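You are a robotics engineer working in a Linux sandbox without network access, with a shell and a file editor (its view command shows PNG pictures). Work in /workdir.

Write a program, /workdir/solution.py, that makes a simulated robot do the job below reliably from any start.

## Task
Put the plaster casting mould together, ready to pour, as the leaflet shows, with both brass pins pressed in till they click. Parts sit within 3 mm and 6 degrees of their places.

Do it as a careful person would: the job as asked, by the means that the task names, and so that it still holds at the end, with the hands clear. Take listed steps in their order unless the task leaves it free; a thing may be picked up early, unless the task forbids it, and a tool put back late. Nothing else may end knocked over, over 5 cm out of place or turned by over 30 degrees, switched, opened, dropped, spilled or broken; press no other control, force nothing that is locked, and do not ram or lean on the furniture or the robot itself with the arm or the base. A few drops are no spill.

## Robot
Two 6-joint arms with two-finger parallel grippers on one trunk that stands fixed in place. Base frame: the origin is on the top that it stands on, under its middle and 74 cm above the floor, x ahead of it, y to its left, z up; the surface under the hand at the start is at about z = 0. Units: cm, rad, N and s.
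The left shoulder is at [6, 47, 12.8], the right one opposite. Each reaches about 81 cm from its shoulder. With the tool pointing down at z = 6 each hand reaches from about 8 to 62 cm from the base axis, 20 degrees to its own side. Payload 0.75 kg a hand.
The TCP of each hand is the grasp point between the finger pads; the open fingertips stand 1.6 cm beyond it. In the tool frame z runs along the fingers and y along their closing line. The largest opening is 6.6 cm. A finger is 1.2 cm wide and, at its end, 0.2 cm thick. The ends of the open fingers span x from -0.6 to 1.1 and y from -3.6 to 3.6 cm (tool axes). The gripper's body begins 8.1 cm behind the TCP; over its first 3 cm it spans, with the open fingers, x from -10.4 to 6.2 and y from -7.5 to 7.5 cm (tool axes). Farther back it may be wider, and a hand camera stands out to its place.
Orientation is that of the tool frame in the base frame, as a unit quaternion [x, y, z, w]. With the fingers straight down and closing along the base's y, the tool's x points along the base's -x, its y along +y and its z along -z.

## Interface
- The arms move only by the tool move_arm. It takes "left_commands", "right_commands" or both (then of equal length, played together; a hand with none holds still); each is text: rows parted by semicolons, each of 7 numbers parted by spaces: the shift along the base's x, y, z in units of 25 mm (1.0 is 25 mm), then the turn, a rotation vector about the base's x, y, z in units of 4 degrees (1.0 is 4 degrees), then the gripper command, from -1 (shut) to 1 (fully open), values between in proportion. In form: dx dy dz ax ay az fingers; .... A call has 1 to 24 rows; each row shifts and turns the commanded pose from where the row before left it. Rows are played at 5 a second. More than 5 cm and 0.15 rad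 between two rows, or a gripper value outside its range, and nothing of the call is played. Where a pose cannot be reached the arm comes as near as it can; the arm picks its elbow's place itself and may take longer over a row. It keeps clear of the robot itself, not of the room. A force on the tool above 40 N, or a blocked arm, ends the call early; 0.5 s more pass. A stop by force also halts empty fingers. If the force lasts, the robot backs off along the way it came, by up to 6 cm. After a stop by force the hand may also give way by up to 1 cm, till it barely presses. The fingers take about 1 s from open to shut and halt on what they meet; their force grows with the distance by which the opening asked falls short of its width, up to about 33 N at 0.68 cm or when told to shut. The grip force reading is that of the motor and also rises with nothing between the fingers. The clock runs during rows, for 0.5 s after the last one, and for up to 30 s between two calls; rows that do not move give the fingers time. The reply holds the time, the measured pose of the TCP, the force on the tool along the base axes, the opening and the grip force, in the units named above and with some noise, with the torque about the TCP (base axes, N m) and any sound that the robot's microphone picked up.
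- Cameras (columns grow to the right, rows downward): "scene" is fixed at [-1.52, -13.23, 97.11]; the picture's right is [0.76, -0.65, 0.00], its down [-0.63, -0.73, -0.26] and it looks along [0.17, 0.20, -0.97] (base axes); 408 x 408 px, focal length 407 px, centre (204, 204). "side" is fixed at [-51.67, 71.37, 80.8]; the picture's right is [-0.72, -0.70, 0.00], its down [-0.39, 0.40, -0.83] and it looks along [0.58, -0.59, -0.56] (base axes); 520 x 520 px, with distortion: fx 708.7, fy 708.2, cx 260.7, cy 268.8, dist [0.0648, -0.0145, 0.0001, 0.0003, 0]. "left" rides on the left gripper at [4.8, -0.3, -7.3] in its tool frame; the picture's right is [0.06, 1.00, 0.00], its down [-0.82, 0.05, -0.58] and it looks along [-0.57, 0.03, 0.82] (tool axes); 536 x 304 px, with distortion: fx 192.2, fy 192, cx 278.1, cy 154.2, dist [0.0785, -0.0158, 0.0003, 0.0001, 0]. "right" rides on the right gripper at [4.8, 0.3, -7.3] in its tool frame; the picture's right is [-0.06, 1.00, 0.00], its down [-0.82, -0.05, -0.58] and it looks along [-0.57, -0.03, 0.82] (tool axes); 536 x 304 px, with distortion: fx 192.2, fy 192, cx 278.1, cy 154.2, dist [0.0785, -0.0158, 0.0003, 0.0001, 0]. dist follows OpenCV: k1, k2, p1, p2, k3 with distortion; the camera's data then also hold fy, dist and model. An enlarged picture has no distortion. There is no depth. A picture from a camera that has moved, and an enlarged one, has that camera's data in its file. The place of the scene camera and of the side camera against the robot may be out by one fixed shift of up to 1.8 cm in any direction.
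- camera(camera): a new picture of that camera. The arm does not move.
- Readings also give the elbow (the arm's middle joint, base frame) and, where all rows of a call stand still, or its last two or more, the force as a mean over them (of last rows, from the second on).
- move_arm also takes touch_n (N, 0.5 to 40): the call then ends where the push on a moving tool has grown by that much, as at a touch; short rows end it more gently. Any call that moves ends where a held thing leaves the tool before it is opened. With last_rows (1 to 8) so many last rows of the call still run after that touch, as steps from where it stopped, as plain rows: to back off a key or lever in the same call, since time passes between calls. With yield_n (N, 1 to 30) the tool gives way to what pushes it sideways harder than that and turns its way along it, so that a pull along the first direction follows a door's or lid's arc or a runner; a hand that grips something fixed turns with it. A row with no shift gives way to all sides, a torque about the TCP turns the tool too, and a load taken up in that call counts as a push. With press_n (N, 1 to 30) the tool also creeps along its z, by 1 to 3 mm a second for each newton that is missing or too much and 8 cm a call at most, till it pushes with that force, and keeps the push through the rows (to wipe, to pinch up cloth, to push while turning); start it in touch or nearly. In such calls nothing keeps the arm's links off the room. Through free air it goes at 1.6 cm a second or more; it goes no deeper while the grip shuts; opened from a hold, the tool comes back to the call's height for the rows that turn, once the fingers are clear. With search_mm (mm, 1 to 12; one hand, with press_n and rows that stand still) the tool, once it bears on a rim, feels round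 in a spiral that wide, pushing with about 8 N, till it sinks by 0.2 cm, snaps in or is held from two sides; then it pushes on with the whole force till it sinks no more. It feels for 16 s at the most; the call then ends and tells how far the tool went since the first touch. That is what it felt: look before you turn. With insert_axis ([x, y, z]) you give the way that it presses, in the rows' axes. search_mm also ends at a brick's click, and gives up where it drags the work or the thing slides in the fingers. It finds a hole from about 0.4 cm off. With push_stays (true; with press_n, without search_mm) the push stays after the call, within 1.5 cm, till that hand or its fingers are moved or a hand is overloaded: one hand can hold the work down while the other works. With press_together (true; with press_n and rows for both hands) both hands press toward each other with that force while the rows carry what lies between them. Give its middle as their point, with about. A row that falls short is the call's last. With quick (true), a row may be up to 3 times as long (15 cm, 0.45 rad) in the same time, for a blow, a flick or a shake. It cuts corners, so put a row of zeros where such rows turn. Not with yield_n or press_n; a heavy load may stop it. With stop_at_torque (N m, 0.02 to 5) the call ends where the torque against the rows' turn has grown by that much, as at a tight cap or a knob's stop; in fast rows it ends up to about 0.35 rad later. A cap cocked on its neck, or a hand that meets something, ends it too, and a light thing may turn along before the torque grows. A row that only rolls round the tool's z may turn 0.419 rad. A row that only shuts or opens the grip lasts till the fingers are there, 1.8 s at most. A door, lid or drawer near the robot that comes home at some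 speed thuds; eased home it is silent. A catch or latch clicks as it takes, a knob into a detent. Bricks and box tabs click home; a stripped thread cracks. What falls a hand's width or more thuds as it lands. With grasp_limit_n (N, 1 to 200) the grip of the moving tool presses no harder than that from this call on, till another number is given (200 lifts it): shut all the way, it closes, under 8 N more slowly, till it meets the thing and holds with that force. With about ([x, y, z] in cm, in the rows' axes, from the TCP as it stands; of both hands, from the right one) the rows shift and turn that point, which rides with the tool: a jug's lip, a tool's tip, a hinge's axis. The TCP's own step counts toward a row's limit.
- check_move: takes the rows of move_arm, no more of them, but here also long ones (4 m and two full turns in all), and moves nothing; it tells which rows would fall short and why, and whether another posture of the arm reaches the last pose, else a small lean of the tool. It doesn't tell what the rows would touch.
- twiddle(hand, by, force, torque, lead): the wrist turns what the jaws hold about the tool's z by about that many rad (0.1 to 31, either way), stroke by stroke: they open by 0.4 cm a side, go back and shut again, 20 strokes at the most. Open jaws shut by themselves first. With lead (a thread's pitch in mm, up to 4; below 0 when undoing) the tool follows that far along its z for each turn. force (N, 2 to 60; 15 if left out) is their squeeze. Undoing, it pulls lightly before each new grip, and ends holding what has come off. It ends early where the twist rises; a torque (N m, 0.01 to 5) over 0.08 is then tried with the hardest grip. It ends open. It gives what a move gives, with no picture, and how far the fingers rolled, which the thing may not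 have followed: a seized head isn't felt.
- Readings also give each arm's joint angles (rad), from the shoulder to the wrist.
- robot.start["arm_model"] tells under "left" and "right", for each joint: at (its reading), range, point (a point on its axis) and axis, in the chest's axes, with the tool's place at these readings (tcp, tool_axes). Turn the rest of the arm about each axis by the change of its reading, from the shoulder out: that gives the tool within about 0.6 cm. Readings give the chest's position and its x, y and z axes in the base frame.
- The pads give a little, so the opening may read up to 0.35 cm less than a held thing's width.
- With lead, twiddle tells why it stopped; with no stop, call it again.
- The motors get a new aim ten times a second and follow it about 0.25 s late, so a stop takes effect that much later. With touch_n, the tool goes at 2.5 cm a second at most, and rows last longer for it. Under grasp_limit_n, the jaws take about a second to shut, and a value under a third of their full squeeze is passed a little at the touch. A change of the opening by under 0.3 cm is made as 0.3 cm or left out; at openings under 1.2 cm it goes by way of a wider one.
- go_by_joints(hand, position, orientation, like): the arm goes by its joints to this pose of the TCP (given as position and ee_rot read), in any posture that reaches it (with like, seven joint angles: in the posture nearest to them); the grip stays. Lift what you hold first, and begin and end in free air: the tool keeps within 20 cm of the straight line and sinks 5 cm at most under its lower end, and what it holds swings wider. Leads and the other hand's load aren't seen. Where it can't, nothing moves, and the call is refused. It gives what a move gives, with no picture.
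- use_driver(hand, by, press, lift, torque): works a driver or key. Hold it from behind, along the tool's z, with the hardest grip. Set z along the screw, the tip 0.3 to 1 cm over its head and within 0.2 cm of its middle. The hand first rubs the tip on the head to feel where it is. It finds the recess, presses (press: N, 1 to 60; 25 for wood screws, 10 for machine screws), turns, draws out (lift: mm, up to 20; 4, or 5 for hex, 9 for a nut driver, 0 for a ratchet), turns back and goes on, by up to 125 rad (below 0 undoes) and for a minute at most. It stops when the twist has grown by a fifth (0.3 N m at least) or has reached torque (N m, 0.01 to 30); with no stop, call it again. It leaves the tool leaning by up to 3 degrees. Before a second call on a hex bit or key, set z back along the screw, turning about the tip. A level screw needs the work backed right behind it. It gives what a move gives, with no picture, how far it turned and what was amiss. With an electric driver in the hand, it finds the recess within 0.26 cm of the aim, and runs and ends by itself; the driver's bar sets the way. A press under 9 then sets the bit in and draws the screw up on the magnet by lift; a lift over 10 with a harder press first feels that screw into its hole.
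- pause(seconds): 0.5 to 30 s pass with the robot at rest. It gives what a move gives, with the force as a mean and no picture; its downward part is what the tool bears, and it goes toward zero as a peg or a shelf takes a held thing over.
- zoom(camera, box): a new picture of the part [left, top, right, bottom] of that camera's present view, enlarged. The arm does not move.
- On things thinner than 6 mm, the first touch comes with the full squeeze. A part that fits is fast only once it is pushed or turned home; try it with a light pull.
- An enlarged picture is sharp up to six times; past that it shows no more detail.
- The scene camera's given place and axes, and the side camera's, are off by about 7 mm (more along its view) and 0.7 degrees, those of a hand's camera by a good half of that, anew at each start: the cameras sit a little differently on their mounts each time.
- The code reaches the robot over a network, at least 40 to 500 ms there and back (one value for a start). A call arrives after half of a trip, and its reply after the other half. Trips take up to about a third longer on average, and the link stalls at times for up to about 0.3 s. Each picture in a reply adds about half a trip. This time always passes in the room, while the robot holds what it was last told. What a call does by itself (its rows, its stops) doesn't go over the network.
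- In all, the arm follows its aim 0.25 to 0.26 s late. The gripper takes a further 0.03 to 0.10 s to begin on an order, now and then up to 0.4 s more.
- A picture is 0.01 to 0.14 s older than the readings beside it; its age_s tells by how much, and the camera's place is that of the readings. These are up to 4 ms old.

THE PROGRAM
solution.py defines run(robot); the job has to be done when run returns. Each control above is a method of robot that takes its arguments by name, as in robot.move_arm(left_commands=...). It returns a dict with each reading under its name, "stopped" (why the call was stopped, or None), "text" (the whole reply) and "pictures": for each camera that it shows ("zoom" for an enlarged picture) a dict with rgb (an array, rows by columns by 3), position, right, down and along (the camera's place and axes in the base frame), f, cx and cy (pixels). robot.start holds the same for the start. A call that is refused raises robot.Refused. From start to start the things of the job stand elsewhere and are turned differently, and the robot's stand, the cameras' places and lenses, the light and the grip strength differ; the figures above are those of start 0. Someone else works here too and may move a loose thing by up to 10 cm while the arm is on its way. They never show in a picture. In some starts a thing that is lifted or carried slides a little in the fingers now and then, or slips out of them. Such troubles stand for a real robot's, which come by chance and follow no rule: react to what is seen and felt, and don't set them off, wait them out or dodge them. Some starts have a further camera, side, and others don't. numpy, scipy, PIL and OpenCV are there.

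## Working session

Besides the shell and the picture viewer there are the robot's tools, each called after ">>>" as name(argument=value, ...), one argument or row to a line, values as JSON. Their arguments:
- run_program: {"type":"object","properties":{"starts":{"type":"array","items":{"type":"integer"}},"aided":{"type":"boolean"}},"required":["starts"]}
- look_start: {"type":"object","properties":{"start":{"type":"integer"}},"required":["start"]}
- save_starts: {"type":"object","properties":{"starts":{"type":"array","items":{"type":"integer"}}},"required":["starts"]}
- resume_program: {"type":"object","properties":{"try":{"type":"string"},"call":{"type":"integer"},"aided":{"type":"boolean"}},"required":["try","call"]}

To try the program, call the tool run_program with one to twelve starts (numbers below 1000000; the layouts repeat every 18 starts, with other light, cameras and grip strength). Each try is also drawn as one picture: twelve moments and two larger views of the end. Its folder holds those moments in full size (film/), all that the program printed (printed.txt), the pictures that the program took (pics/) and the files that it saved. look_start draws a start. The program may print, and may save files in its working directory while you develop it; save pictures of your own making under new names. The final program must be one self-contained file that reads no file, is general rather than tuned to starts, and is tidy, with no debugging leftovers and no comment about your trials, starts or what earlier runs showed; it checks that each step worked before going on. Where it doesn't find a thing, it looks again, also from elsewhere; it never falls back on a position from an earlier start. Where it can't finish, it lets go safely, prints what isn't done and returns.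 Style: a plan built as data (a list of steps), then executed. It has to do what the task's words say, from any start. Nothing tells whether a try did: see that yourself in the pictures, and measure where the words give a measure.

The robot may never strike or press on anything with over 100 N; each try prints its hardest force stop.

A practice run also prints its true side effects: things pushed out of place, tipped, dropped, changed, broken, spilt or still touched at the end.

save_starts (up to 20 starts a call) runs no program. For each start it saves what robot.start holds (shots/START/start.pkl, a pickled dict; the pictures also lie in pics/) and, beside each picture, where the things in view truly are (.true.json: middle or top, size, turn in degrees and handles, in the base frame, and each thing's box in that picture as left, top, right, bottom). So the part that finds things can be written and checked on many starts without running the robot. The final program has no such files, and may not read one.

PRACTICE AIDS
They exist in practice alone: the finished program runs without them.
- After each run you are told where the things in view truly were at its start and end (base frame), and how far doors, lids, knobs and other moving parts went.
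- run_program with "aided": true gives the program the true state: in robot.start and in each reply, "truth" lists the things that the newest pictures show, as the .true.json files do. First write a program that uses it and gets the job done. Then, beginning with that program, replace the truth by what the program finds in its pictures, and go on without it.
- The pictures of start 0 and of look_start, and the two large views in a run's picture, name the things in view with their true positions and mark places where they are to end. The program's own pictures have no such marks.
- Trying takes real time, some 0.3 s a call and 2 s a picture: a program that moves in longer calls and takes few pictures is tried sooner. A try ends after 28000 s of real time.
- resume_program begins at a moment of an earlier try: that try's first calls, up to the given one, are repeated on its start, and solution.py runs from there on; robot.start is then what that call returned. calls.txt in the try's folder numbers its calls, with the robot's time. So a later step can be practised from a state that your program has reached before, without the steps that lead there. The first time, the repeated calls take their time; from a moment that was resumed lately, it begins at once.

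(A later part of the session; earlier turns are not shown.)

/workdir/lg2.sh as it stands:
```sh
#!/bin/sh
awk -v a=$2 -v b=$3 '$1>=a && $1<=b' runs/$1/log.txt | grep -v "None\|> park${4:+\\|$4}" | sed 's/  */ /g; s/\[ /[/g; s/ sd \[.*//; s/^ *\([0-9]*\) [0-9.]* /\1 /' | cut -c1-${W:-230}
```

```bash
cd /workdir; W=300 sh lg2.sh 025_start224 505 530; cat t33.py
```

```text
507 settle 6 calls miss mm [0. -0.2 0.4] 0.7deg
508 o267 left clamp True q0.76 seen0.52 d1 mm [-0.2 -0.1 -0.1] deg [0. -0.5 -0. ]
508 o267 left foot True q0.95 seen0.02 d0 mm [-0.1 -0.1 0. ] deg [-0. 0. 0.]
508 o268 left half True q0.66 seen0.23 d3 mm [0.5 0.2 -0. ] deg [-0. 0.2 0.1]
508 o269 left half True q0.75 seen0.21 d3 mm [0.6 -0.1 0.2] deg [-0.1 0.1 0. ]
508 settle 0 calls miss mm [0.1 -0.1 0.2] 0.4deg
508 HELD clamp left true-believed [0.1 0.6 0.3] ray [-0.8 -0.06 -0.59] closing [0.01 -1. 0.01] tilt 2 vs 0.2 axis [-0. 0. 1.]
513 push 1.22 lim 5 -> 1.19 0,2,-2.3|-0,-0,1 0,1,-5.2|0,-0,1 0,1,-7.7|0,-1,1 0,1,-10.4|-0,-1,1 0,1,-11.9|-0,-1,3
513 > let_go left foot@[15.5 -2.8 2.6]
514 jaws 4.00 -> 4.06
516 > inspect left clamp@[10.4 -2.7 10.2]
516 > travel left P([15.9 -2.4 14.7] z[-0.64 0. -0.77] x[-0.77 0. 0.64]) 6.60
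519 jaws 6.60 -> 6.58
520 o269 left foot True q0.95 seen0.11 d0 mm [0.4 -0. 0.2] deg [-0. -0.1 0. ]
520 o269 left pin True q0.56 seen0.07 d0 mm [-0.1 0. 0. ] deg [-0. -0. 0.]
520 o269 left funnel True q0.91 seen0.03 d0 mm [-0. -0.2 0.2] deg [-0.1 0.1 -0. ]
520 o270 left half True q0.59 seen0.98 d2 mm [-0.5 0. 0.3] deg [0.1 -0. -0.1]
520 o271 left half True q0.64 seen0.94 d23 mm [0.2 -1.7 0.1] deg [0.1 -0. -0.1]
520 o272 left clamp True q0.79 seen0.80 d2 mm [-1.5 0.6 0.1] deg [-0. -0.2 -0.5]
520 identify clamp [10.7 -2.7 8.8] 0.45
521 o273 scene foot True q0.89 seen0.28 d2 mm [-0.2 -0.4 0.2] deg [0.1 0. 0. ]
521 o274 scene clamp True q0.84 seen0.95 d0 mm [-0.2 0. -0.4] deg [0.1 0.1 -0.2]
522 o275 side foot True q0.79 seen0.31 d0 mm [-0.1 0. -0.1] deg [-0. -0. -0.]
522 o276 side clamp True q0.86 seen0.77 d2 mm [-0.3 -0.4 0.3] deg [-0.2 0.3 0.4]
522 SITS first clamp [0.7 1.5 0.1] 0.4deg TRUE [1. 1. 1.] t0 footerr [5. -3. -0.]
522 > advance second clamp
522 > make_sure clamp@[21.1 14.3 3.2]
522 > pick T(clamp@[21.1 14.3 3.2] cost 1.0 left lean 15 w3.1 )
522 > travel left P([22.5 12.8 10.2] z[-0.18 0.2 -0.96] x[-0.63 0.73 0.27]) 4.00
523 jaws 4.00 -> 5.14
524 TEXT stopped in row 11 (left hand): the force on the tool passed its limit at 40 N (the readings are from after the stop); the commanded pose is now the measured one
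524 TROUBLE the left arm was stopped: stopped in row 11 (left hand): the force on the tool passed its limit at 40 N (the readings are from after the stop); the commanded pose is now the measured one
524 > take_stock
524 > get_clear right
524 > get_clear left
525 > survey False
import pickle,sys,numpy as np
np.set_printoptions(precision=2,suppress=True,linewidth=200)
rec=pickle.load(open(f'runs/{sys.argv[1]}/rec.pkl','rb')); h=sys.argv[4]; kind=sys.argv[5] if len(sys.argv)>5 else None
for k in range(int(sys.argv[2]),int(sys.argv[3])+1):
    n,kw,r=rec[k]
    T=r.get('truth') or []; T=T['things'] if isinstance(T,dict) else T
    tr=[(t['centre'],t['tilt']) for t in T if kind and kind in t['name']]
    if f'{h}_position' in r: print(k,r[f'{h}_position'],np.round(r.get(f'{h}_mean force',r[f'{h}_ft_force'])),r[f'{h}_gripper_width'],r[f'{h}_grip_force'],len(kw.get(f'{h}_commands','').split(';')),tr,[l for l in r['text'].splitlines() if 'heard' in l or 'stopped' in l])
    else: print(k,n,tr)
```

```bash
cd /workdir; python3 t33.py 025_start224 516 526 left; sed -n 300,335p src/40_arm.py; sed -n 1,30p src/60_planner.py; ls runs/025_start224/world05*; cat t45.py
```

```text
516 [13.32, -1.97, 16.25] [-3.  9. -2.] 4.06 0.0 7 [] []
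517 [17.72, -1.37, 16.5] [ 1. -1.  3.] 4.06 0.1 24 [] []
518 [16.12, -1.68, 14.13] [ 2. -2.  6.] 4.08 0.5 12 [] []
519 [16.03, -1.64, 13.8] [ 1. -1.  3.] 6.58 0.0 4 [] []
520 camera []
521 zoom []
522 zoom []
523 [15.96, -1.64, 13.69] [-1.  4.  1.] 5.14 33.2 4 [] []
524 [13.4, 1.16, 16.04] [-1. -1.  2.] 5.1 0.2 22 [] ['stopped in row 11 (left hand): the force on the tool passed its limit at 40 N (the readings are from after the stop); the commanded pose is now the measured one']
525 [13.41, 1.32, 16.19] [-3.  8. -2.] 5.1 0.1 1 [] []
526 [41.64, 54.12, 32.04] [6. 2. 3.] 4.0 0.1 24 [] []
        """
        start, first, gone, force, clicks = self.pose, self.q, 0.0, 0.0, self.clicks
        ways = self.readings_at(shift(min(depth, 1.0) * way) @ start) - first
        lead, slopes = self.lead(ways * (np.abs(ways) > 0.001)), self.slopes_at(point)[:3]
        notch = np.clip(0.25 / np.linalg.norm(slopes @ (way @ slopes / STIFFNESS)), limit / 11, 3.0)
        while gone < depth - 0.07 and force <= limit and self.clicks == clicks and np.linalg.norm(self.force) < 34:
            ahead = self.readings_at(shift(min(gone + 0.22, depth) * way) @ start)
            self.send([ahead + lead + (force * way - bearing * Z) @ slopes / STIFFNESS])
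            before, gone = gone, way @ (moved(self.pose, point) - moved(start, point))
            force = max(force + notch * (gone - before < 0.06) - notch * (gone - before > 0.3), 0.0)
        if force or bearing:
            self.ease()
        return gone

    def ease(self):
        self.send(self.paced([self.aim, self.q + self.leads.mean(0)], 0.5))

    def set_jaws(self, opening):
        jaws = 2 * min(opening, WIDEST) / WIDEST - 1
        if abs(jaws - self.jaws) > 0.01:
            self.jaws = jaws
            self.send([], rest=4)

    def take_over(self, rise):
        """Rise by the joints, so that their aims are known from here on."""
        aim = np.clip(self.readings_at(shift(0, 0, rise) @ self.pose), *JOINT_RANGE.T)
        pose = self.frames(aim)[5]
        self.read(self.robot.go_by_joints(hand=self.name, position=pose[:3, 3].tolist(),
                                          orientation=Rotation.from_matrix(pose[:3, :3]).as_quat().tolist(),
                                          like=np.insert(aim, 2, 0).tolist()))
        self.aim, self.astray, self.leads = aim, False, SAG + np.outer((-1, 1), PLAY)


def posture_room(q, ranges=JOINT_RANGE):
    """How far each posture is from the nearest end of a joint's range: by default, of the range that is planned in."""
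    return np.minimum(q - ranges[:, 0], ranges[:, 1] - q).min(-1)


# ------------------------------------------------------------------ choosing how to move

STAND_OFF, LIFT = 5.0, 4.0
RELAY_COST, LEG_COST = 5.0, 0.8
DOWN = turn(Y * np.pi)
ARM_BALLS = {1: np.array([(0, 0, 18, 3.6), (0, 0, 24, 3.6), (0, 0, 30, 3.6), (6, 0, 30, 3.8)]),
             2: np.array([(0, 0, z, 3.4) for z in (6, 12, 18, 24, 30)]), 5: PALM_BALLS}


@dataclass(eq=False)
class Step:
    """One part to fit, with its pose on the foot."""
    name: str
    kind: Kind
    place: np.ndarray
    entry: float                # how far above its place it meets what takes it
    rise: float                 # the height above its place at which it arrives
    drops: tuple = (0.0,)       # the heights above its place from which it may be let go
    aside: tuple = (0, 0, 0)    # the side from which it comes in, to keep clear of its neighbours
    rests_on: Kind = FOOT
    press: float = 0.0          # the force with which it may be pressed home
    clicks: bool = False
    slides: bool = False        # whether it can be drawn into place where it sits


@dataclass
class Goal:
    """Where a step's part is to go: halfway between its place and where the parts that bear it would have it."""
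runs/025_start224/world0524.pkl
from dev import *
d=pickle.load(open(sys.argv[1],'rb'))
for a in d['arms']: print(a[0],a[1],posture_room(a[0]))
print([(k,p[:3,3].round(1).tolist(),g,h) for k,p,g,h in d['things']])
```

```bash
cd /workdir; cat src/50_world.py
```

```text
# ------------------------------------------------------------------ the lie of the table

CELL = 0.25
MAP_X, MAP_Y = np.arange(-20, 95, CELL), np.arange(-80, 80, CELL)
MAP_POINTS = grid(MAP_X, MAP_Y).reshape(len(MAP_X), len(MAP_Y), 2)
WORK_AREA = np.array([(-7, -56), (78, 50)])
POLE = Shape([lathe([(4.5, 0), (4.5, 9)], sides=16),
              np.vstack([ring(2.6, 9, sides=12), ring(3.2, 70, (-14, 0), sides=12)])], step=5)
PEDESTAL = Shape([lathe([(10.5, 0), (10.5, 2.2)], sides=16), lathe([(6.5, 0), (6.5, 17)], sides=16)], step=5)
LEAFLET_STAND = Shape([[(x, y, z) for x in (-21, 21) for y, z in ((-9.65, 0), (-9.65, 0.5), (5.4, 26.5), (9.7, 0))]],
                      step=5)
CLOTH_TINT = ((-2.0, -0.15), (-1.0, 2.0))


def map_cells(points):
    return tuple(np.clip(np.rint((points[..., k] - axis[0]) / CELL).astype(int), 0, len(axis) - 1)
                 for k, axis in enumerate((MAP_X, MAP_Y)))


def raise_heights(heights, shape, pose):
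    for solid, planes in zip(shape.solids, shape.planes):
        rows, cols = map_cells(moved(pose, solid))
        part = np.s_[rows.min():rows.max() + 1, cols.min():cols.max() + 1]
        planes = planes @ inverse(pose)
        rise = np.where(np.abs(planes[:, 2]) < 1e-6, 1e-6, planes[:, 2])
        levels = (0.03 * (1 - rise ** 2) - planes[:, 3] - MAP_POINTS[part] @ planes[:, :2].T) / rise
        top, bottom = levels[..., rise > 0].min(-1), levels[..., rise < 0].max(-1)
        heights[part] = np.maximum(heights[part], np.where(top >= bottom, top, 0))


class Terrain:
    """A height map that tells how much room there is round points."""
    REACHES = np.array([-1, 0, 1, 2, 3, 4, 6, 8, 12, 16, 22, 30])

    def __init__(self, heights):
        self.heights = heights
        kernels = [cv2.getStructuringElement(form, (3, 3)) for form in (cv2.MORPH_CROSS, cv2.MORPH_RECT)]
        grown = itertools.accumulate(range(self.REACHES[-1]), lambda h, k: cv2.dilate(h, kernels[k % 2]),
                                     initial=heights)
        layers = [layer for k, layer in enumerate(grown) if k in self.REACHES]
        self.layers = np.stack([cv2.erode(heights, kernels[0])] + layers, -1)
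        self.least = np.r_[-np.inf, (self.REACHES[:-1] + 0.5) * CELL].astype(np.float32)

    def room(self, points):
        above = points[..., 2:].astype(np.float32) - self.layers[map_cells(points)]
        return np.maximum(above, self.least).min(-1)


# ------------------------------------------------------------------ the things on it, and the cameras

GOOD_MATCH, NO_MATCH = 0.42, 0.28
IN_FINGERS = [spread((0.06, 0.015, 0.06), (0.012, 0.028, 0.008)) * scale ** 2 for scale in (0.3, 1, 4, 9)]
AT_REST = [spread((0.06, 0.06, 0.08), 0.02) * scale ** 2 for scale in (1, 4, 10)]
SEATED = [spread(0.1, (0.004, 0.004, 0.03)), *AT_REST]
PUSHED = [spread((way, way, 0.003), (0.0005, 0.0005, 0.07 * way)) for way in (0.03, 0.4, 1.6)]
SEARCHES = {  # for the parts that have no colour of their own: ways to lie, likeliest first, and the match needed
    HALF: [([(down, ALL_ROUND) for down in (-Z, (0.2, 0, -1))], 0.44),
           ([(down, ALL_ROUND) for down in ((0.1, 0.2, -1), (0.1, -0.2, -1), (-0.2, 0, -1))], 0.44),
           (HALF.rests[1:], 0.58)],
    COLLAR: [(COLLAR.rests[::2], 0.5), ([((0.3, 0, -1), ALL_ROUND)], 0.5), (COLLAR.rests[1:2], 0.6)]}


class Thing(Node):
    def __init__(self, kind, local, parent=None):
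        super().__init__(local, parent)
        self.kind, self.goal, self.presses, self.shunts, self.clicked = kind, None, 0, 0, False
        self.match, self.doubted, self.ambiguous, self.outlooks = 1.0, False, bool(kind.lookalikes), []

    @property
    def middle(self):
        return moved(self.pose, self.kind.shape.centre)

    @property
    def bottom(self):
        return moved(self.pose, self.kind.shape.corners)[:, 2].min()

    @property
    def top(self):
        points = moved(self.pose, self.kind.shape.points)
        return points[np.argmax(points[:, 2] - 0.2 * np.linalg.norm((points - self.middle)[:, :2], axis=1))]

    @property
    def item(self):
        return self.kind.shape, self.pose

    def may_have_moved(self, shifts, turns):
        self.loosen(spread(shifts, turns), shift(self.middle))


class Camera(Node):
    def __init__(self, robot, name, arm=None):
        picture = robot.start["pictures"][name]
        self.robot, self.name, self.white = robot, name, None
        self.size, self.lens = np.array(picture["rgb"].shape[1::-1]), View.of(picture)
        super().__init__(inverse(arm.pose) @ self.lens.pose if arm else self.lens.pose, arm)

    def current(self, view):
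        view.pose, view.white = self.pose, self.white
        return view

    def picture(self):
        return self.current(View.of(self.robot.camera(camera=self.name)["pictures"][self.name]))

    def close_up(self, point, reach):
        """A picture that shows at least `reach` round a point, enlarged unless the camera rides on a hand."""
        if self.parent:
            return self.picture()
        lens = self.current(self.lens)
        half = np.clip(reach * lens.pixels_per_cm(point), self.size[0] / 12, self.size.min() / 2 - 1)
        middle = np.clip(lens.project(point) + (self.size - lens.size) / 2, half + 0.5, self.size - half - 0.5)
        reply = self.robot.zoom(camera=self.name, box=np.r_[middle - half, middle + half].tolist())
        return self.current(View.of(reply["pictures"]["zoom"]))

    def mosaic(self):
        """The whole work area in one sharp picture."""
        view = self.picture()
        detail = view.pixels_per_cm(np.r_[WORK_AREA.mean(0), 0])
        whole, side = view.cut((0, 0), view.size, 8.5 / detail), self.size[0] * detail / 8.5
        area = view.project(np.insert(grid(*np.linspace(*WORK_AREA, 20).T), 2, 0, axis=1))
        area = area[view.contains(area)]
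        counts = np.ceil(np.ptp(area, axis=0) / side).astype(int)
        for pixel in grid(*map(np.linspace, area.min(0) + side / 2, area.max(0) - side / 2, counts)):
            if np.any(np.abs(area - pixel).max(1) < side / 2):
                spot = view.on_level(pixel, 0)
                whole.paste(self.close_up(spot, 0.52 * side / view.pixels_per_cm(spot)))
        return whole


class World:
    """All that is known of the things. `places` lists for each part where it belongs on the foot.

    A mirage is a thing that the fixed cameras have shown and that a hand has not borne out.
    """

    def __init__(self, robot, places):
        self.belief, self.things, self.mirages, self.places = Belief(), [], [], places
        self.cloth, self.unseen = np.zeros((2, *MAP_POINTS.shape[:2]), bool)
        self.arms = [self.belief.add(Arm(robot, name), spread(0.012, 0.04)) for name in ("right", "left")]
        self.fixed = [self.belief.add(Camera(robot, name), spread(1.3, 0.012))
                      for name in ("scene", "side") if name in robot.start["pictures"]]
        for arm in self.arms:
            arm.camera = self.belief.add(Camera(robot, arm.name, arm), spread((0.25, 0.25, 0.5), 0.005))
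            self.observe_fingers(arm, arm.camera.lens)

    def all_of(self, kind):
        return [thing for thing in self.things if thing.kind is kind]

    def loose_parts(self):
        return [thing for thing in self.things if thing.kind in PARTS and not thing.goal]

    @property
    def foot(self):
        return self.all_of(FOOT)[0]

    @property
    def board(self):
        return self.all_of(BOARD)[0]

    @property
    def is_calibrated(self):
        return any(arm.calibrated for arm in self.arms)

    def is_over_foot(self, thing):
        return np.all(np.abs(moved(inverse(self.foot.pose), thing.middle)[:2]) < FOOT.shape.corners.max(0)[:2])

    def depth_sunk(self, thing, motion):
        """How far a motion would take a loose part into the board or the table, once that can be told."""
        if thing.kind not in PARTS or thing.parent or not self.is_calibrated:
            return 0.0
        corners = moved(inverse(self.board.pose) @ motion @ thing.pose, thing.kind.shape.corners)
        over_board = np.all(np.abs(corners[:, :2]) < BOARD.shape.corners.max(0)[:2] - 1, axis=1)
        return max(np.max(BOARD_TOP * over_board - corners[:, 2]), 0.0)

    def fixtures(self):
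        return [(POLE, np.eye(4))] + [(PEDESTAL, shift(arm.shoulder * (1, 1, 0))) for arm in self.arms]

    def heights(self, without=()):
        heights = np.zeros(MAP_POINTS.shape[:2], np.float32)
        for thing in self.things:
            if thing not in without and thing.parent not in self.arms:
                raise_heights(heights, LEAFLET_STAND if thing.kind is LEAFLET else thing.kind.shape, thing.pose)
            if thing.kind is BOARD:
                for *seat, radius in SEATS[PIN] + SEATS[FUNNEL]:
                    heights[np.linalg.norm(MAP_POINTS - moved(thing.pose, seat)[:2], axis=2) < radius] = seat[2]
        return heights

    def ground(self):
        """The heights of all that loose parts can lie on."""
        return self.heights([thing for thing in self.things if thing.kind not in (BOARD, FOOT) and not thing.goal])

    def heaps(self):
        """The heights allowed for cloth, and for whatever may lie out of sight where no part is known to be."""
        unknown = self.unseen.astype(np.uint8)
        for thing in self.things:
            if thing.kind in PARTS and thing.parent is None:
                cell = map_cells(thing.middle)
                cv2.circle(unknown, (int(cell[1]), int(cell[0])), int((thing.kind.shape.radius + 5) / CELL), 0, -1)
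        return np.minimum(2 * CELL * cv2.distanceTransform(unknown | self.cloth, cv2.DIST_L2, 3), 12)

    def obstacles(self, without=()):
        heights = np.maximum(self.heights(without), self.heaps())
        if not self.is_calibrated:
            heights = cv2.dilate(heights, np.ones((17, 17))) + 1.0
        for item in self.fixtures():
            raise_heights(heights, *item)
        return heights

    def screens(self, camera, without=()):
        """All that may stand in a camera's way to some things. The board itself hides only what lies beside it."""
        beside = any(thing.kind in PARTS and thing.bottom < BOARD_TOP / 2 for thing in without)
        screens = [(thing.kind.shape if beside else thing.kind.tinted, thing.pose, 0.04 * (thing.kind in PARTS))
                   for thing in self.things if thing not in without]
        for arm in self.arms:
            frames = arm.frames(arm.q + arm.offsets)
            screens += [(*item, 0.06) for item in arm.fingers(FINGERS)]
            if arm is not camera.parent:
                screens += [(PALM, frames[5], 0.3), (LINK, frames[1], 0.3), (LINK, frames[2], 0.3)]
        return screens + [(POLE, np.eye(4), 0.0)]

    # -------------------------------------------------------------- following things that are known

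    def align(self, camera, view, node, items, screens, detail):
        """Lay items that ride on a node over a picture. Gives the motion, and what to tell the belief."""
        view = camera.current(view)
        edges = expected_edges(view, items, screens)
        if edges.weights.sum() < 25:
            return None, None
        about = edges.points.mean(0)
        slopes = self.belief.slopes(node, about, camera)
        doubt = self.belief.doubt(slopes) + spread(0.025, 0.003)
        found = register(view, items, doubt, about, screens, detail)
        return twisted(found.closest, about), (slopes, doubt, found.twist, found.covariance)

    def observe(self, camera, view, thing, enough=GOOD_MATCH):
        """Correct the belief by a picture of a thing. Tells whether it is there, or None if that cannot be told."""
        screens = self.screens(camera, [thing])
        motion, news = self.align(camera, view, thing, [thing.item], screens, thing.kind.detail)
        if motion is None:
            return None
        score, seen = quality(view, thing.kind, motion @ thing.pose, screens)
        _, doubt, twist, _ = news
        if score < enough or twist @ np.linalg.solve(doubt, twist) > 40:
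            return None if seen < 0.4 or NO_MATCH < score < enough else False
        if self.depth_sunk(thing, motion) > 1.6:
            return False
        self.belief.absorb(*news)
        if thing.kind is FOOT and seen > 0.5:
            on, _ = tint_spots(camera.current(view), *thing.item, screens)
            camera.white = np.median(sample(view.rgb, on[None])[0], axis=0).astype(np.float32)
        return True

    def refit(self, camera, view, thing, leeways, guesses=(), at=None, ceiling=1.0):
        """Observe a thing that may have slid or tipped, or be at another guess, taking the least leeway that fits.

        It turns about its middle, or else `at` a frame of its own. A match above `ceiling` earns no more leeway.
        """
        at = shift(thing.kind.shape.centre) if at is None else at
        screens, known, options = self.screens(camera, [thing]), self.belief.covariance, []
        for (level, leeway), (rank, guess) in itertools.product(enumerate(leeways), enumerate([thing.local, *guesses])):
            thing.local, self.belief.covariance = guess, known.copy()
            thing.loosen(leeway, thing.pose @ at)
            motion, news = self.align(camera, view, thing, [thing.item], screens, thing.kind.detail)
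            sound = motion is not None and news[2] @ np.linalg.solve(news[1], news[2]) < 25
            score = 0.0
            if sound:
                score = quality(view, thing.kind, motion @ thing.pose, screens)[0] - self.depth_sunk(thing, motion) / 7
            merit = max(min(score, ceiling), GOOD_MATCH) - 0.04 * level - 0.03 * (rank > 0)
            options.append((merit, max(score, GOOD_MATCH), guess, self.belief.covariance))
        _, thing.match, thing.local, self.belief.covariance = max(options, key=lambda option: option[0])
        return self.observe(camera, view, thing)

    def check(self, camera, view, thing):
        """Observe a thing; with a fixed camera, only once that has seen the foot.

        If the camera overhead shows much of the foot and it does not match, it has been pushed, with all that is on it.
        """
        if camera.parent or thing.kind is not FOOT:
            return self.observe(camera, view, thing) if camera.parent or camera.white is not None else None
        verdict = self.observe(camera, view, thing, enough=0.55)
        if verdict or camera is not self.fixed[0]:
            return verdict
        _, length = agreement(camera.current(view), [thing.item], self.screens(camera, [thing]))
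        return self.refit(camera, view, thing, PUSHED) if length > 25 * view.pixels_per_cm(thing.middle) else None

    def tell_apart(self, camera, view, thing):
        """Settle by a picture which way round a thing lies, if one way matches clearly best."""
        kind, screens, motions = thing.kind, self.screens(camera, [thing]), (np.eye(4), *thing.kind.lookalikes)
        poses = [fitted_pose(camera.current(view), kind, thing.pose @ m, spread(0.35, 0.08), screens) for m in motions]
        scores = np.array([quality(view, kind, pose, screens)[0] for pose in poses])
        best = scores.argmax()
        if scores[best] > max(scores[0] + 0.05, GOOD_MATCH):
            thing.displace(motions[best])
            thing.may_have_moved(0.35, 0.08)
            self.observe(camera, view, thing)
            self.rest(thing)
        thing.ambiguous = scores[best] < max(np.sort(scores)[-2] + 0.11, 0.65)

    def has_toppled(self, camera, view, kind, pose, without=()):
        """Whether a picture shows a coloured part that should stand at a pose much rather as lying there."""
        middle = moved(pose, kind.shape.centre)
        spot = self.ground_at(camera.current(view), view.project(middle[None]))[0]
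        if not kind.tint or np.linalg.norm(spot - middle) > 30:
            return False
        lying, _ = identify(view, kind, spot, [rest for rest in kind.rests if rest[0][2] > -0.9],
                            self.screens(camera, [*without, self.board, self.foot]))
        return lying > max(quality(view, kind, pose, self.screens(camera, without))[0] + 0.12, 0.65)

    def review(self, camera, view, without=()):
        """Observe all that a picture shows sharply. Gives the loose things that it shows not to be there."""
        return [thing for thing in self.things
                if thing not in without and thing.kind not in (LEAFLET, BOARD) and thing.parent not in self.arms
                and camera.current(view).pixels_per_cm(thing.middle) > 0.7 * thing.kind.detail
                and self.check(camera, view, thing) is False and not thing.clicked]

    def share_seen(self, lens, pose, thing):
        """How much of a thing a camera would see from a pose."""
        view = View(lens.rgb, pose, lens.f, lens.centre)
        screens = [(*other.item, 0.0) for other in self.things if other is not thing] + [(POLE, np.eye(4), 0.0)]
        return in_sight(view, moved(thing.pose, thing.kind.shape.inner), screens).mean()

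    def observe_fingers(self, arm, view):
        """Learn how a hand's camera sits from its open fingers, once two pictures agree on where they are."""
        blades = arm.fingers(BLADES)
        motion, news = self.align(arm.camera, view, arm, blades, [], 8.0)
        if motion is not None and agreement(view, [(shape, motion @ pose) for shape, pose in blades])[0] > 0.6:
            tip = moved(inverse(arm.camera.pose) @ motion @ arm.pose, TIP)
            if any(np.linalg.norm(tip - earlier) < 0.15 for earlier in arm.tips):
                self.belief.absorb(*news)
            arm.tips.append(tip)

    def look(self, things, cameras):
        """Look at things with cameras. Tells for each whether it is where it is thought to be (None: unseen)."""
        verdicts = [[] for _ in things]
        for camera in cameras:
            points = np.vstack([moved(thing.pose, thing.kind.shape.inner) for thing in things])
            shown = in_sight(camera.current(camera.lens), points, self.screens(camera, things))
            if shown.mean() < 0.05:
                continue
            middle = (points.min(0) + points.max(0)) / 2
            view = camera.close_up(middle, np.linalg.norm(points - middle, axis=1).max() + 2)
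            for thing, verdict in zip(things, verdicts):
                verdict.append(self.check(camera, view, thing))
        return [True if True in verdict else False if False in verdict else None for verdict in verdicts]

    def rest(self, thing):
        """Use that a thing rests on what is under it, and flat where it can."""
        kind = thing.kind
        ground = self.ground()
        down = -thing.pose[2, :3]
        if kind.is_round and abs(down[2]) < 0.99:
            thing.displace(turn(Z * ((np.arctan2(down[1], down[0]) + SPIN / 2) % SPIN - SPIN / 2)))
        tilt = levelling(kind, thing.pose)
        skin = np.vstack([kind.shape.corners, kind.shape.points])
        points = moved(turn(tilt, thing.middle) @ thing.pose, skin)
        levels = ground[map_cells(points[points[:, 2] < points[:, 2].min() + 0.15])]
        most = (0.2 if kind.shape.radius < 3 else 0.08) * (2 if np.ptp(ground[map_cells(points)]) < 0.1 else 1)
        if (np.ptp(levels) < 0.1 and np.linalg.norm(tilt) < most) or not kind.grasps:
            height = {FOOT: BOARD_TOP, BOARD: 0}.get(kind, np.median(levels)) - points[:, 2].min()
            self.belief.measure(self.belief.slopes(thing, thing.middle)[2:5], np.r_[height, tilt[:2]],
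                                (0.03, *[0.04 / kind.shape.radius] * 2))
        else:
            points = moved(thing.pose, skin)
            gaps = points[:, 2] - cv2.erode(ground, np.ones((3, 3)))[map_cells(points)]
            self.belief.measure(self.belief.slopes(thing, points[gaps.argmin()])[2:3], -gaps.min(keepdims=True), 0.4)

    # -------------------------------------------------------------- finding things

    def missing(self):
        return [kind for kind, count in WANTED.items() if len(self.all_of(kind)) < count]

    def forget(self, thing):
        self.things = [other for other in self.things if thing not in (other, other.parent)]

    def doubt_all(self):
        """Give up what has been learnt, but for how the fitted parts sit on the foot."""
        self.things, self.mirages = [thing for thing in self.things if thing.goal or thing.kind is FOOT], []
        for foot in self.all_of(FOOT):
            foot.may_have_moved(1.0, (0.006, 0.006, 0.05))
        for node in (*self.fixed, *self.arms, *(arm.camera for arm in self.arms)):
            self.belief.covariance[node.slot, node.slot] += node.prior
        for arm in self.arms:
            arm.calibrated, arm.outlooks = False, []

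    def is_free(self, kind, pose):
        """Whether a thing could be there without being in something that is known."""
        points = moved(pose, kind.shape.inner)
        solids = [(thing.kind.tinted, thing.pose, 0.0) for thing in self.things if thing.kind is not LEAFLET]
        solids += [(LEAFLET_STAND, thing.pose @ shift(0, 0, -1), -0.7) for thing in self.all_of(LEAFLET)]
        slack = 0.3 if self.is_calibrated else 2.5
        solids += [(shape, at @ shift(0, 0, -1.6 * slack), -slack) for shape, at in self.fixtures()]
        return kind not in PARTS or all(np.mean(shape.distance(moved(inverse(at), points)) < margin) < 0.25
                                        for shape, at, margin in solids)

    def is_new(self, camera, kind, pose):
        """Whether a thing seen at a pose has room there, and is in line with no known one and no mirage."""
        eye, known = camera.pose[:3, 3], self.things + self.mirages * (camera.parent is None)
        ray = unit(moved(pose, kind.shape.centre) - eye)
        misses = [np.linalg.norm(np.cross(thing.middle - eye, ray)) for thing in known if thing.kind is kind]
        return min(misses, default=np.inf) > min(kind.shape.radius / 2, 2.0) and self.is_free(kind, pose)

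    def ground_at(self, view, pixels):
        """Where the rays through pixels meet the mould, or else a level between the table's and the board's."""
        spots = view.on_level(pixels, 0.8)
        if self.all_of(BOARD) and self.all_of(FOOT):
            mould = [thing for thing in self.things if thing.goal and thing.kind in (HALF, COLLAR)] + [self.foot]
            for level in np.arange(BOARD_TOP + FOOT_TOP, min(18, view.eye[2] - 2), 0.8):
                tops = view.on_level(pixels, level)
                for thing in mould:
                    hit = thing.kind.shape.distance(moved(inverse(thing.pose), tops - 0.4 * Z)) < 0
                    spots[hit] = tops[hit]
        return spots

    def unexplained(self, view):
        """A picture without the edges of the things that are known."""
        edges = expected_edges(view, [thing.item for thing in self.things if thing.kind not in (BOARD, LEAFLET)])
        return View(view.rgb, view.pose, view.f, view.centre, view.white, edges.points)

    def candidates(self, camera, view, kind, rests):
        """Spots in a picture where a thing of some kind may lie, best first."""
        found, kept, screens = [], [], self.screens(camera, self.all_of(BOARD) + self.all_of(FOOT))
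        spacing = view.f * (0.12 if kind is HALF else 0.2)
        for spot in self.ground_at(view, grid(*[np.arange(spacing / 3, n + spacing / 2, spacing) for n in view.size])):
            reach = 0.55 * spacing / view.pixels_per_cm(spot)
            near = np.all(np.abs(spot[:2] - np.clip(spot[:2], *WORK_AREA)) < reach)
            if kind in PARTS:
                near &= BOARD.shape.distance(moved(inverse(self.board.pose), spot[None]))[0] < reach + 16
            if near and (camera.parent is None or np.linalg.norm(spot - view.eye) < 45):
                found += seek(view, kind, ways_to_lie(kind, rests, spot), reach, places=3)
        for _, pose in sorted(found, key=lambda entry: -entry[0]):
            under = np.r_[moved(pose, kind.shape.centre)[:2], moved(pose, kind.shape.corners)[:, 2].min()]
            spot = self.ground_at(view, view.project(under[None]))[0]
            pose = shift(spot - under) @ pose
            apart = all(np.linalg.norm(spot - other) > 0.7 * kind.shape.radius for other in kept)
            if apart and np.all(spot[:2] == np.clip(spot[:2], *WORK_AREA)) and self.is_free(kind, pose) \
                    and in_sight(view, moved(pose, kind.shape.inner), screens).mean() > 0.25:
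                kept.append(spot)
                yield spot

    def adopt(self, camera, view, kind, pose, doubt):
        thing = self.belief.add(Thing(kind, pose), np.zeros((6, 6)))
        thing.ride_on(camera)
        thing.fix(thing.local)
        thing.ride_on(None)
        thing.may_have_moved(doubt, (kind.tilt / 2, kind.tilt / 2, 0.05))
        self.things.append(thing)
        self.observe(camera, view, thing)
        if thing.ambiguous:
            self.tell_apart(camera, view, thing)
        return thing

    def find_seated(self, camera, view, kind, poses):
        """Add things that a picture shows at any of some exact poses."""
        screens = self.screens(camera)
        for pose in poses:
            middle = moved(pose, kind.shape.centre)
            taken = any(np.linalg.norm(thing.middle - middle) < 1.5 for thing in self.all_of(kind))
            if kind in self.missing() and not taken:
                pose = fitted_pose(view, kind, pose, spread(0.15, 0.03), screens, reach=5)
                score, seen = quality(view, kind, pose, screens)
                if score > 0.55 and seen > 0.3 and not self.has_toppled(camera, view, kind, pose):
                    self.adopt(camera, view, kind, pose, 0.2)

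    def find_leaflet(self, camera, view):
        """The leaflet stands behind the board and faces it."""
        options = []
        for spot in grid(np.arange(-15, 16, 3), np.arange(24, 34, 3), [0]):
            tried = [self.board.pose @ shift(spot) @ turn(Z * heading) for heading in np.arange(-20, 21, 2.5) * DEG]
            for _, pose in seek(view, LEAFLET, tried, 2):
                pose = fitted_pose(view, LEAFLET, pose, spread((1, 1, 0.05), (0.002, 0.002, 0.04)), reach=12)
                options.append((quality(view, LEAFLET, pose, self.screens(camera))[0], pose))
        score, pose = max(options, key=lambda option: option[0], default=(0.0, None))
        if score > NO_MATCH:
            self.things.append(self.belief.add(Thing(LEAFLET, inverse(self.board.pose) @ pose, self.board),
                                               spread(0.5, 0.01)))

    def find(self, camera, view, kind):
        """Add the things of a kind that are missing, as far as a picture shows them."""
        if kind not in self.missing() or (kind not in (BOARD, FOOT) and {BOARD, FOOT} & set(self.missing())):
            return
        view = camera.current(view)
        if kind is LEAFLET:
            return self.find_leaflet(camera, view)
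        if kind in PARTS:
            self.find_seated(camera, view, kind, [self.board.pose @ shift(seat[:3]) for seat in SEATS.get(kind, ())]
                             + [self.foot.pose @ place for owner, place in self.places if owner is kind])
        for rests, enough in SEARCHES.get(kind, [(kind.rests, 0.58 if kind in PARTS else 0.44)]):
            judged, view = [], self.unexplained(view) if kind in SEARCHES else view
            for spot in itertools.islice(self.candidates(camera, view, kind, rests), 7):
                if kind not in self.missing():
                    return
                screens = self.screens(camera, self.all_of(BOARD) + self.all_of(FOOT))
                score, pose = identify(view, kind, spot, rests, screens)
                if 0.42 < score < 0.72 and view.pixels_per_cm(spot) < 2 * kind.detail and camera.parent is None:
                    closer = camera.close_up(spot, 2 * kind.shape.radius)
                    closer.explained = view.explained
                    score, pose = identify(closer, kind, spot, rests, screens)
                if score > enough + 0.12 and self.is_new(camera, kind, pose):
                    self.rest(self.adopt(camera, view, kind, pose, 1.0))
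                elif score > enough:
                    judged.append((score, pose))
            for _, pose in sorted(judged, key=lambda entry: -entry[0]):
                if kind in self.missing() and self.is_new(camera, kind, pose):
                    self.rest(self.adopt(camera, view, kind, pose, 1.0))
            if kind not in self.missing():
                return

    def map_cloth(self, camera, view):
        """Mark each big patch of cloth colour, and what the picture leaves out away from the board."""
        points = np.insert(MAP_POINTS, 2, 1.5, axis=2)
        cloth = sample(camera.current(view).likeness(CLOTH_TINT), view.project(points)) > 0.5
        for thing in self.all_of(CLAMP) + self.all_of(LEAFLET):
            cloth[cloth] = ~thing.kind.shape.hides(moved(inverse(thing.pose), view.eye),
                                                   moved(inverse(thing.pose), points[cloth] * (1, 1, 0.1)), grow=0.5)
        cloth = cv2.morphologyEx(cloth.astype(np.uint8), cv2.MORPH_OPEN, np.ones((3, 3)))
        cloth = cv2.morphologyEx(cloth, cv2.MORPH_CLOSE, cv2.getStructuringElement(cv2.MORPH_ELLIPSE, (17, 17)))
        _, labels, stats, _ = cv2.connectedComponentsWithStats(cloth)
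        self.cloth = (cloth > 0) & (stats[labels, cv2.CC_STAT_AREA] * CELL ** 2 > 25)
        beyond_board = np.abs(moved(inverse(self.board.pose), points)) - BOARD.shape.corners.max(0)
        self.unseen = ~view.contains(view.project(points)) & (beyond_board[..., :2].max(2) > 5)
```

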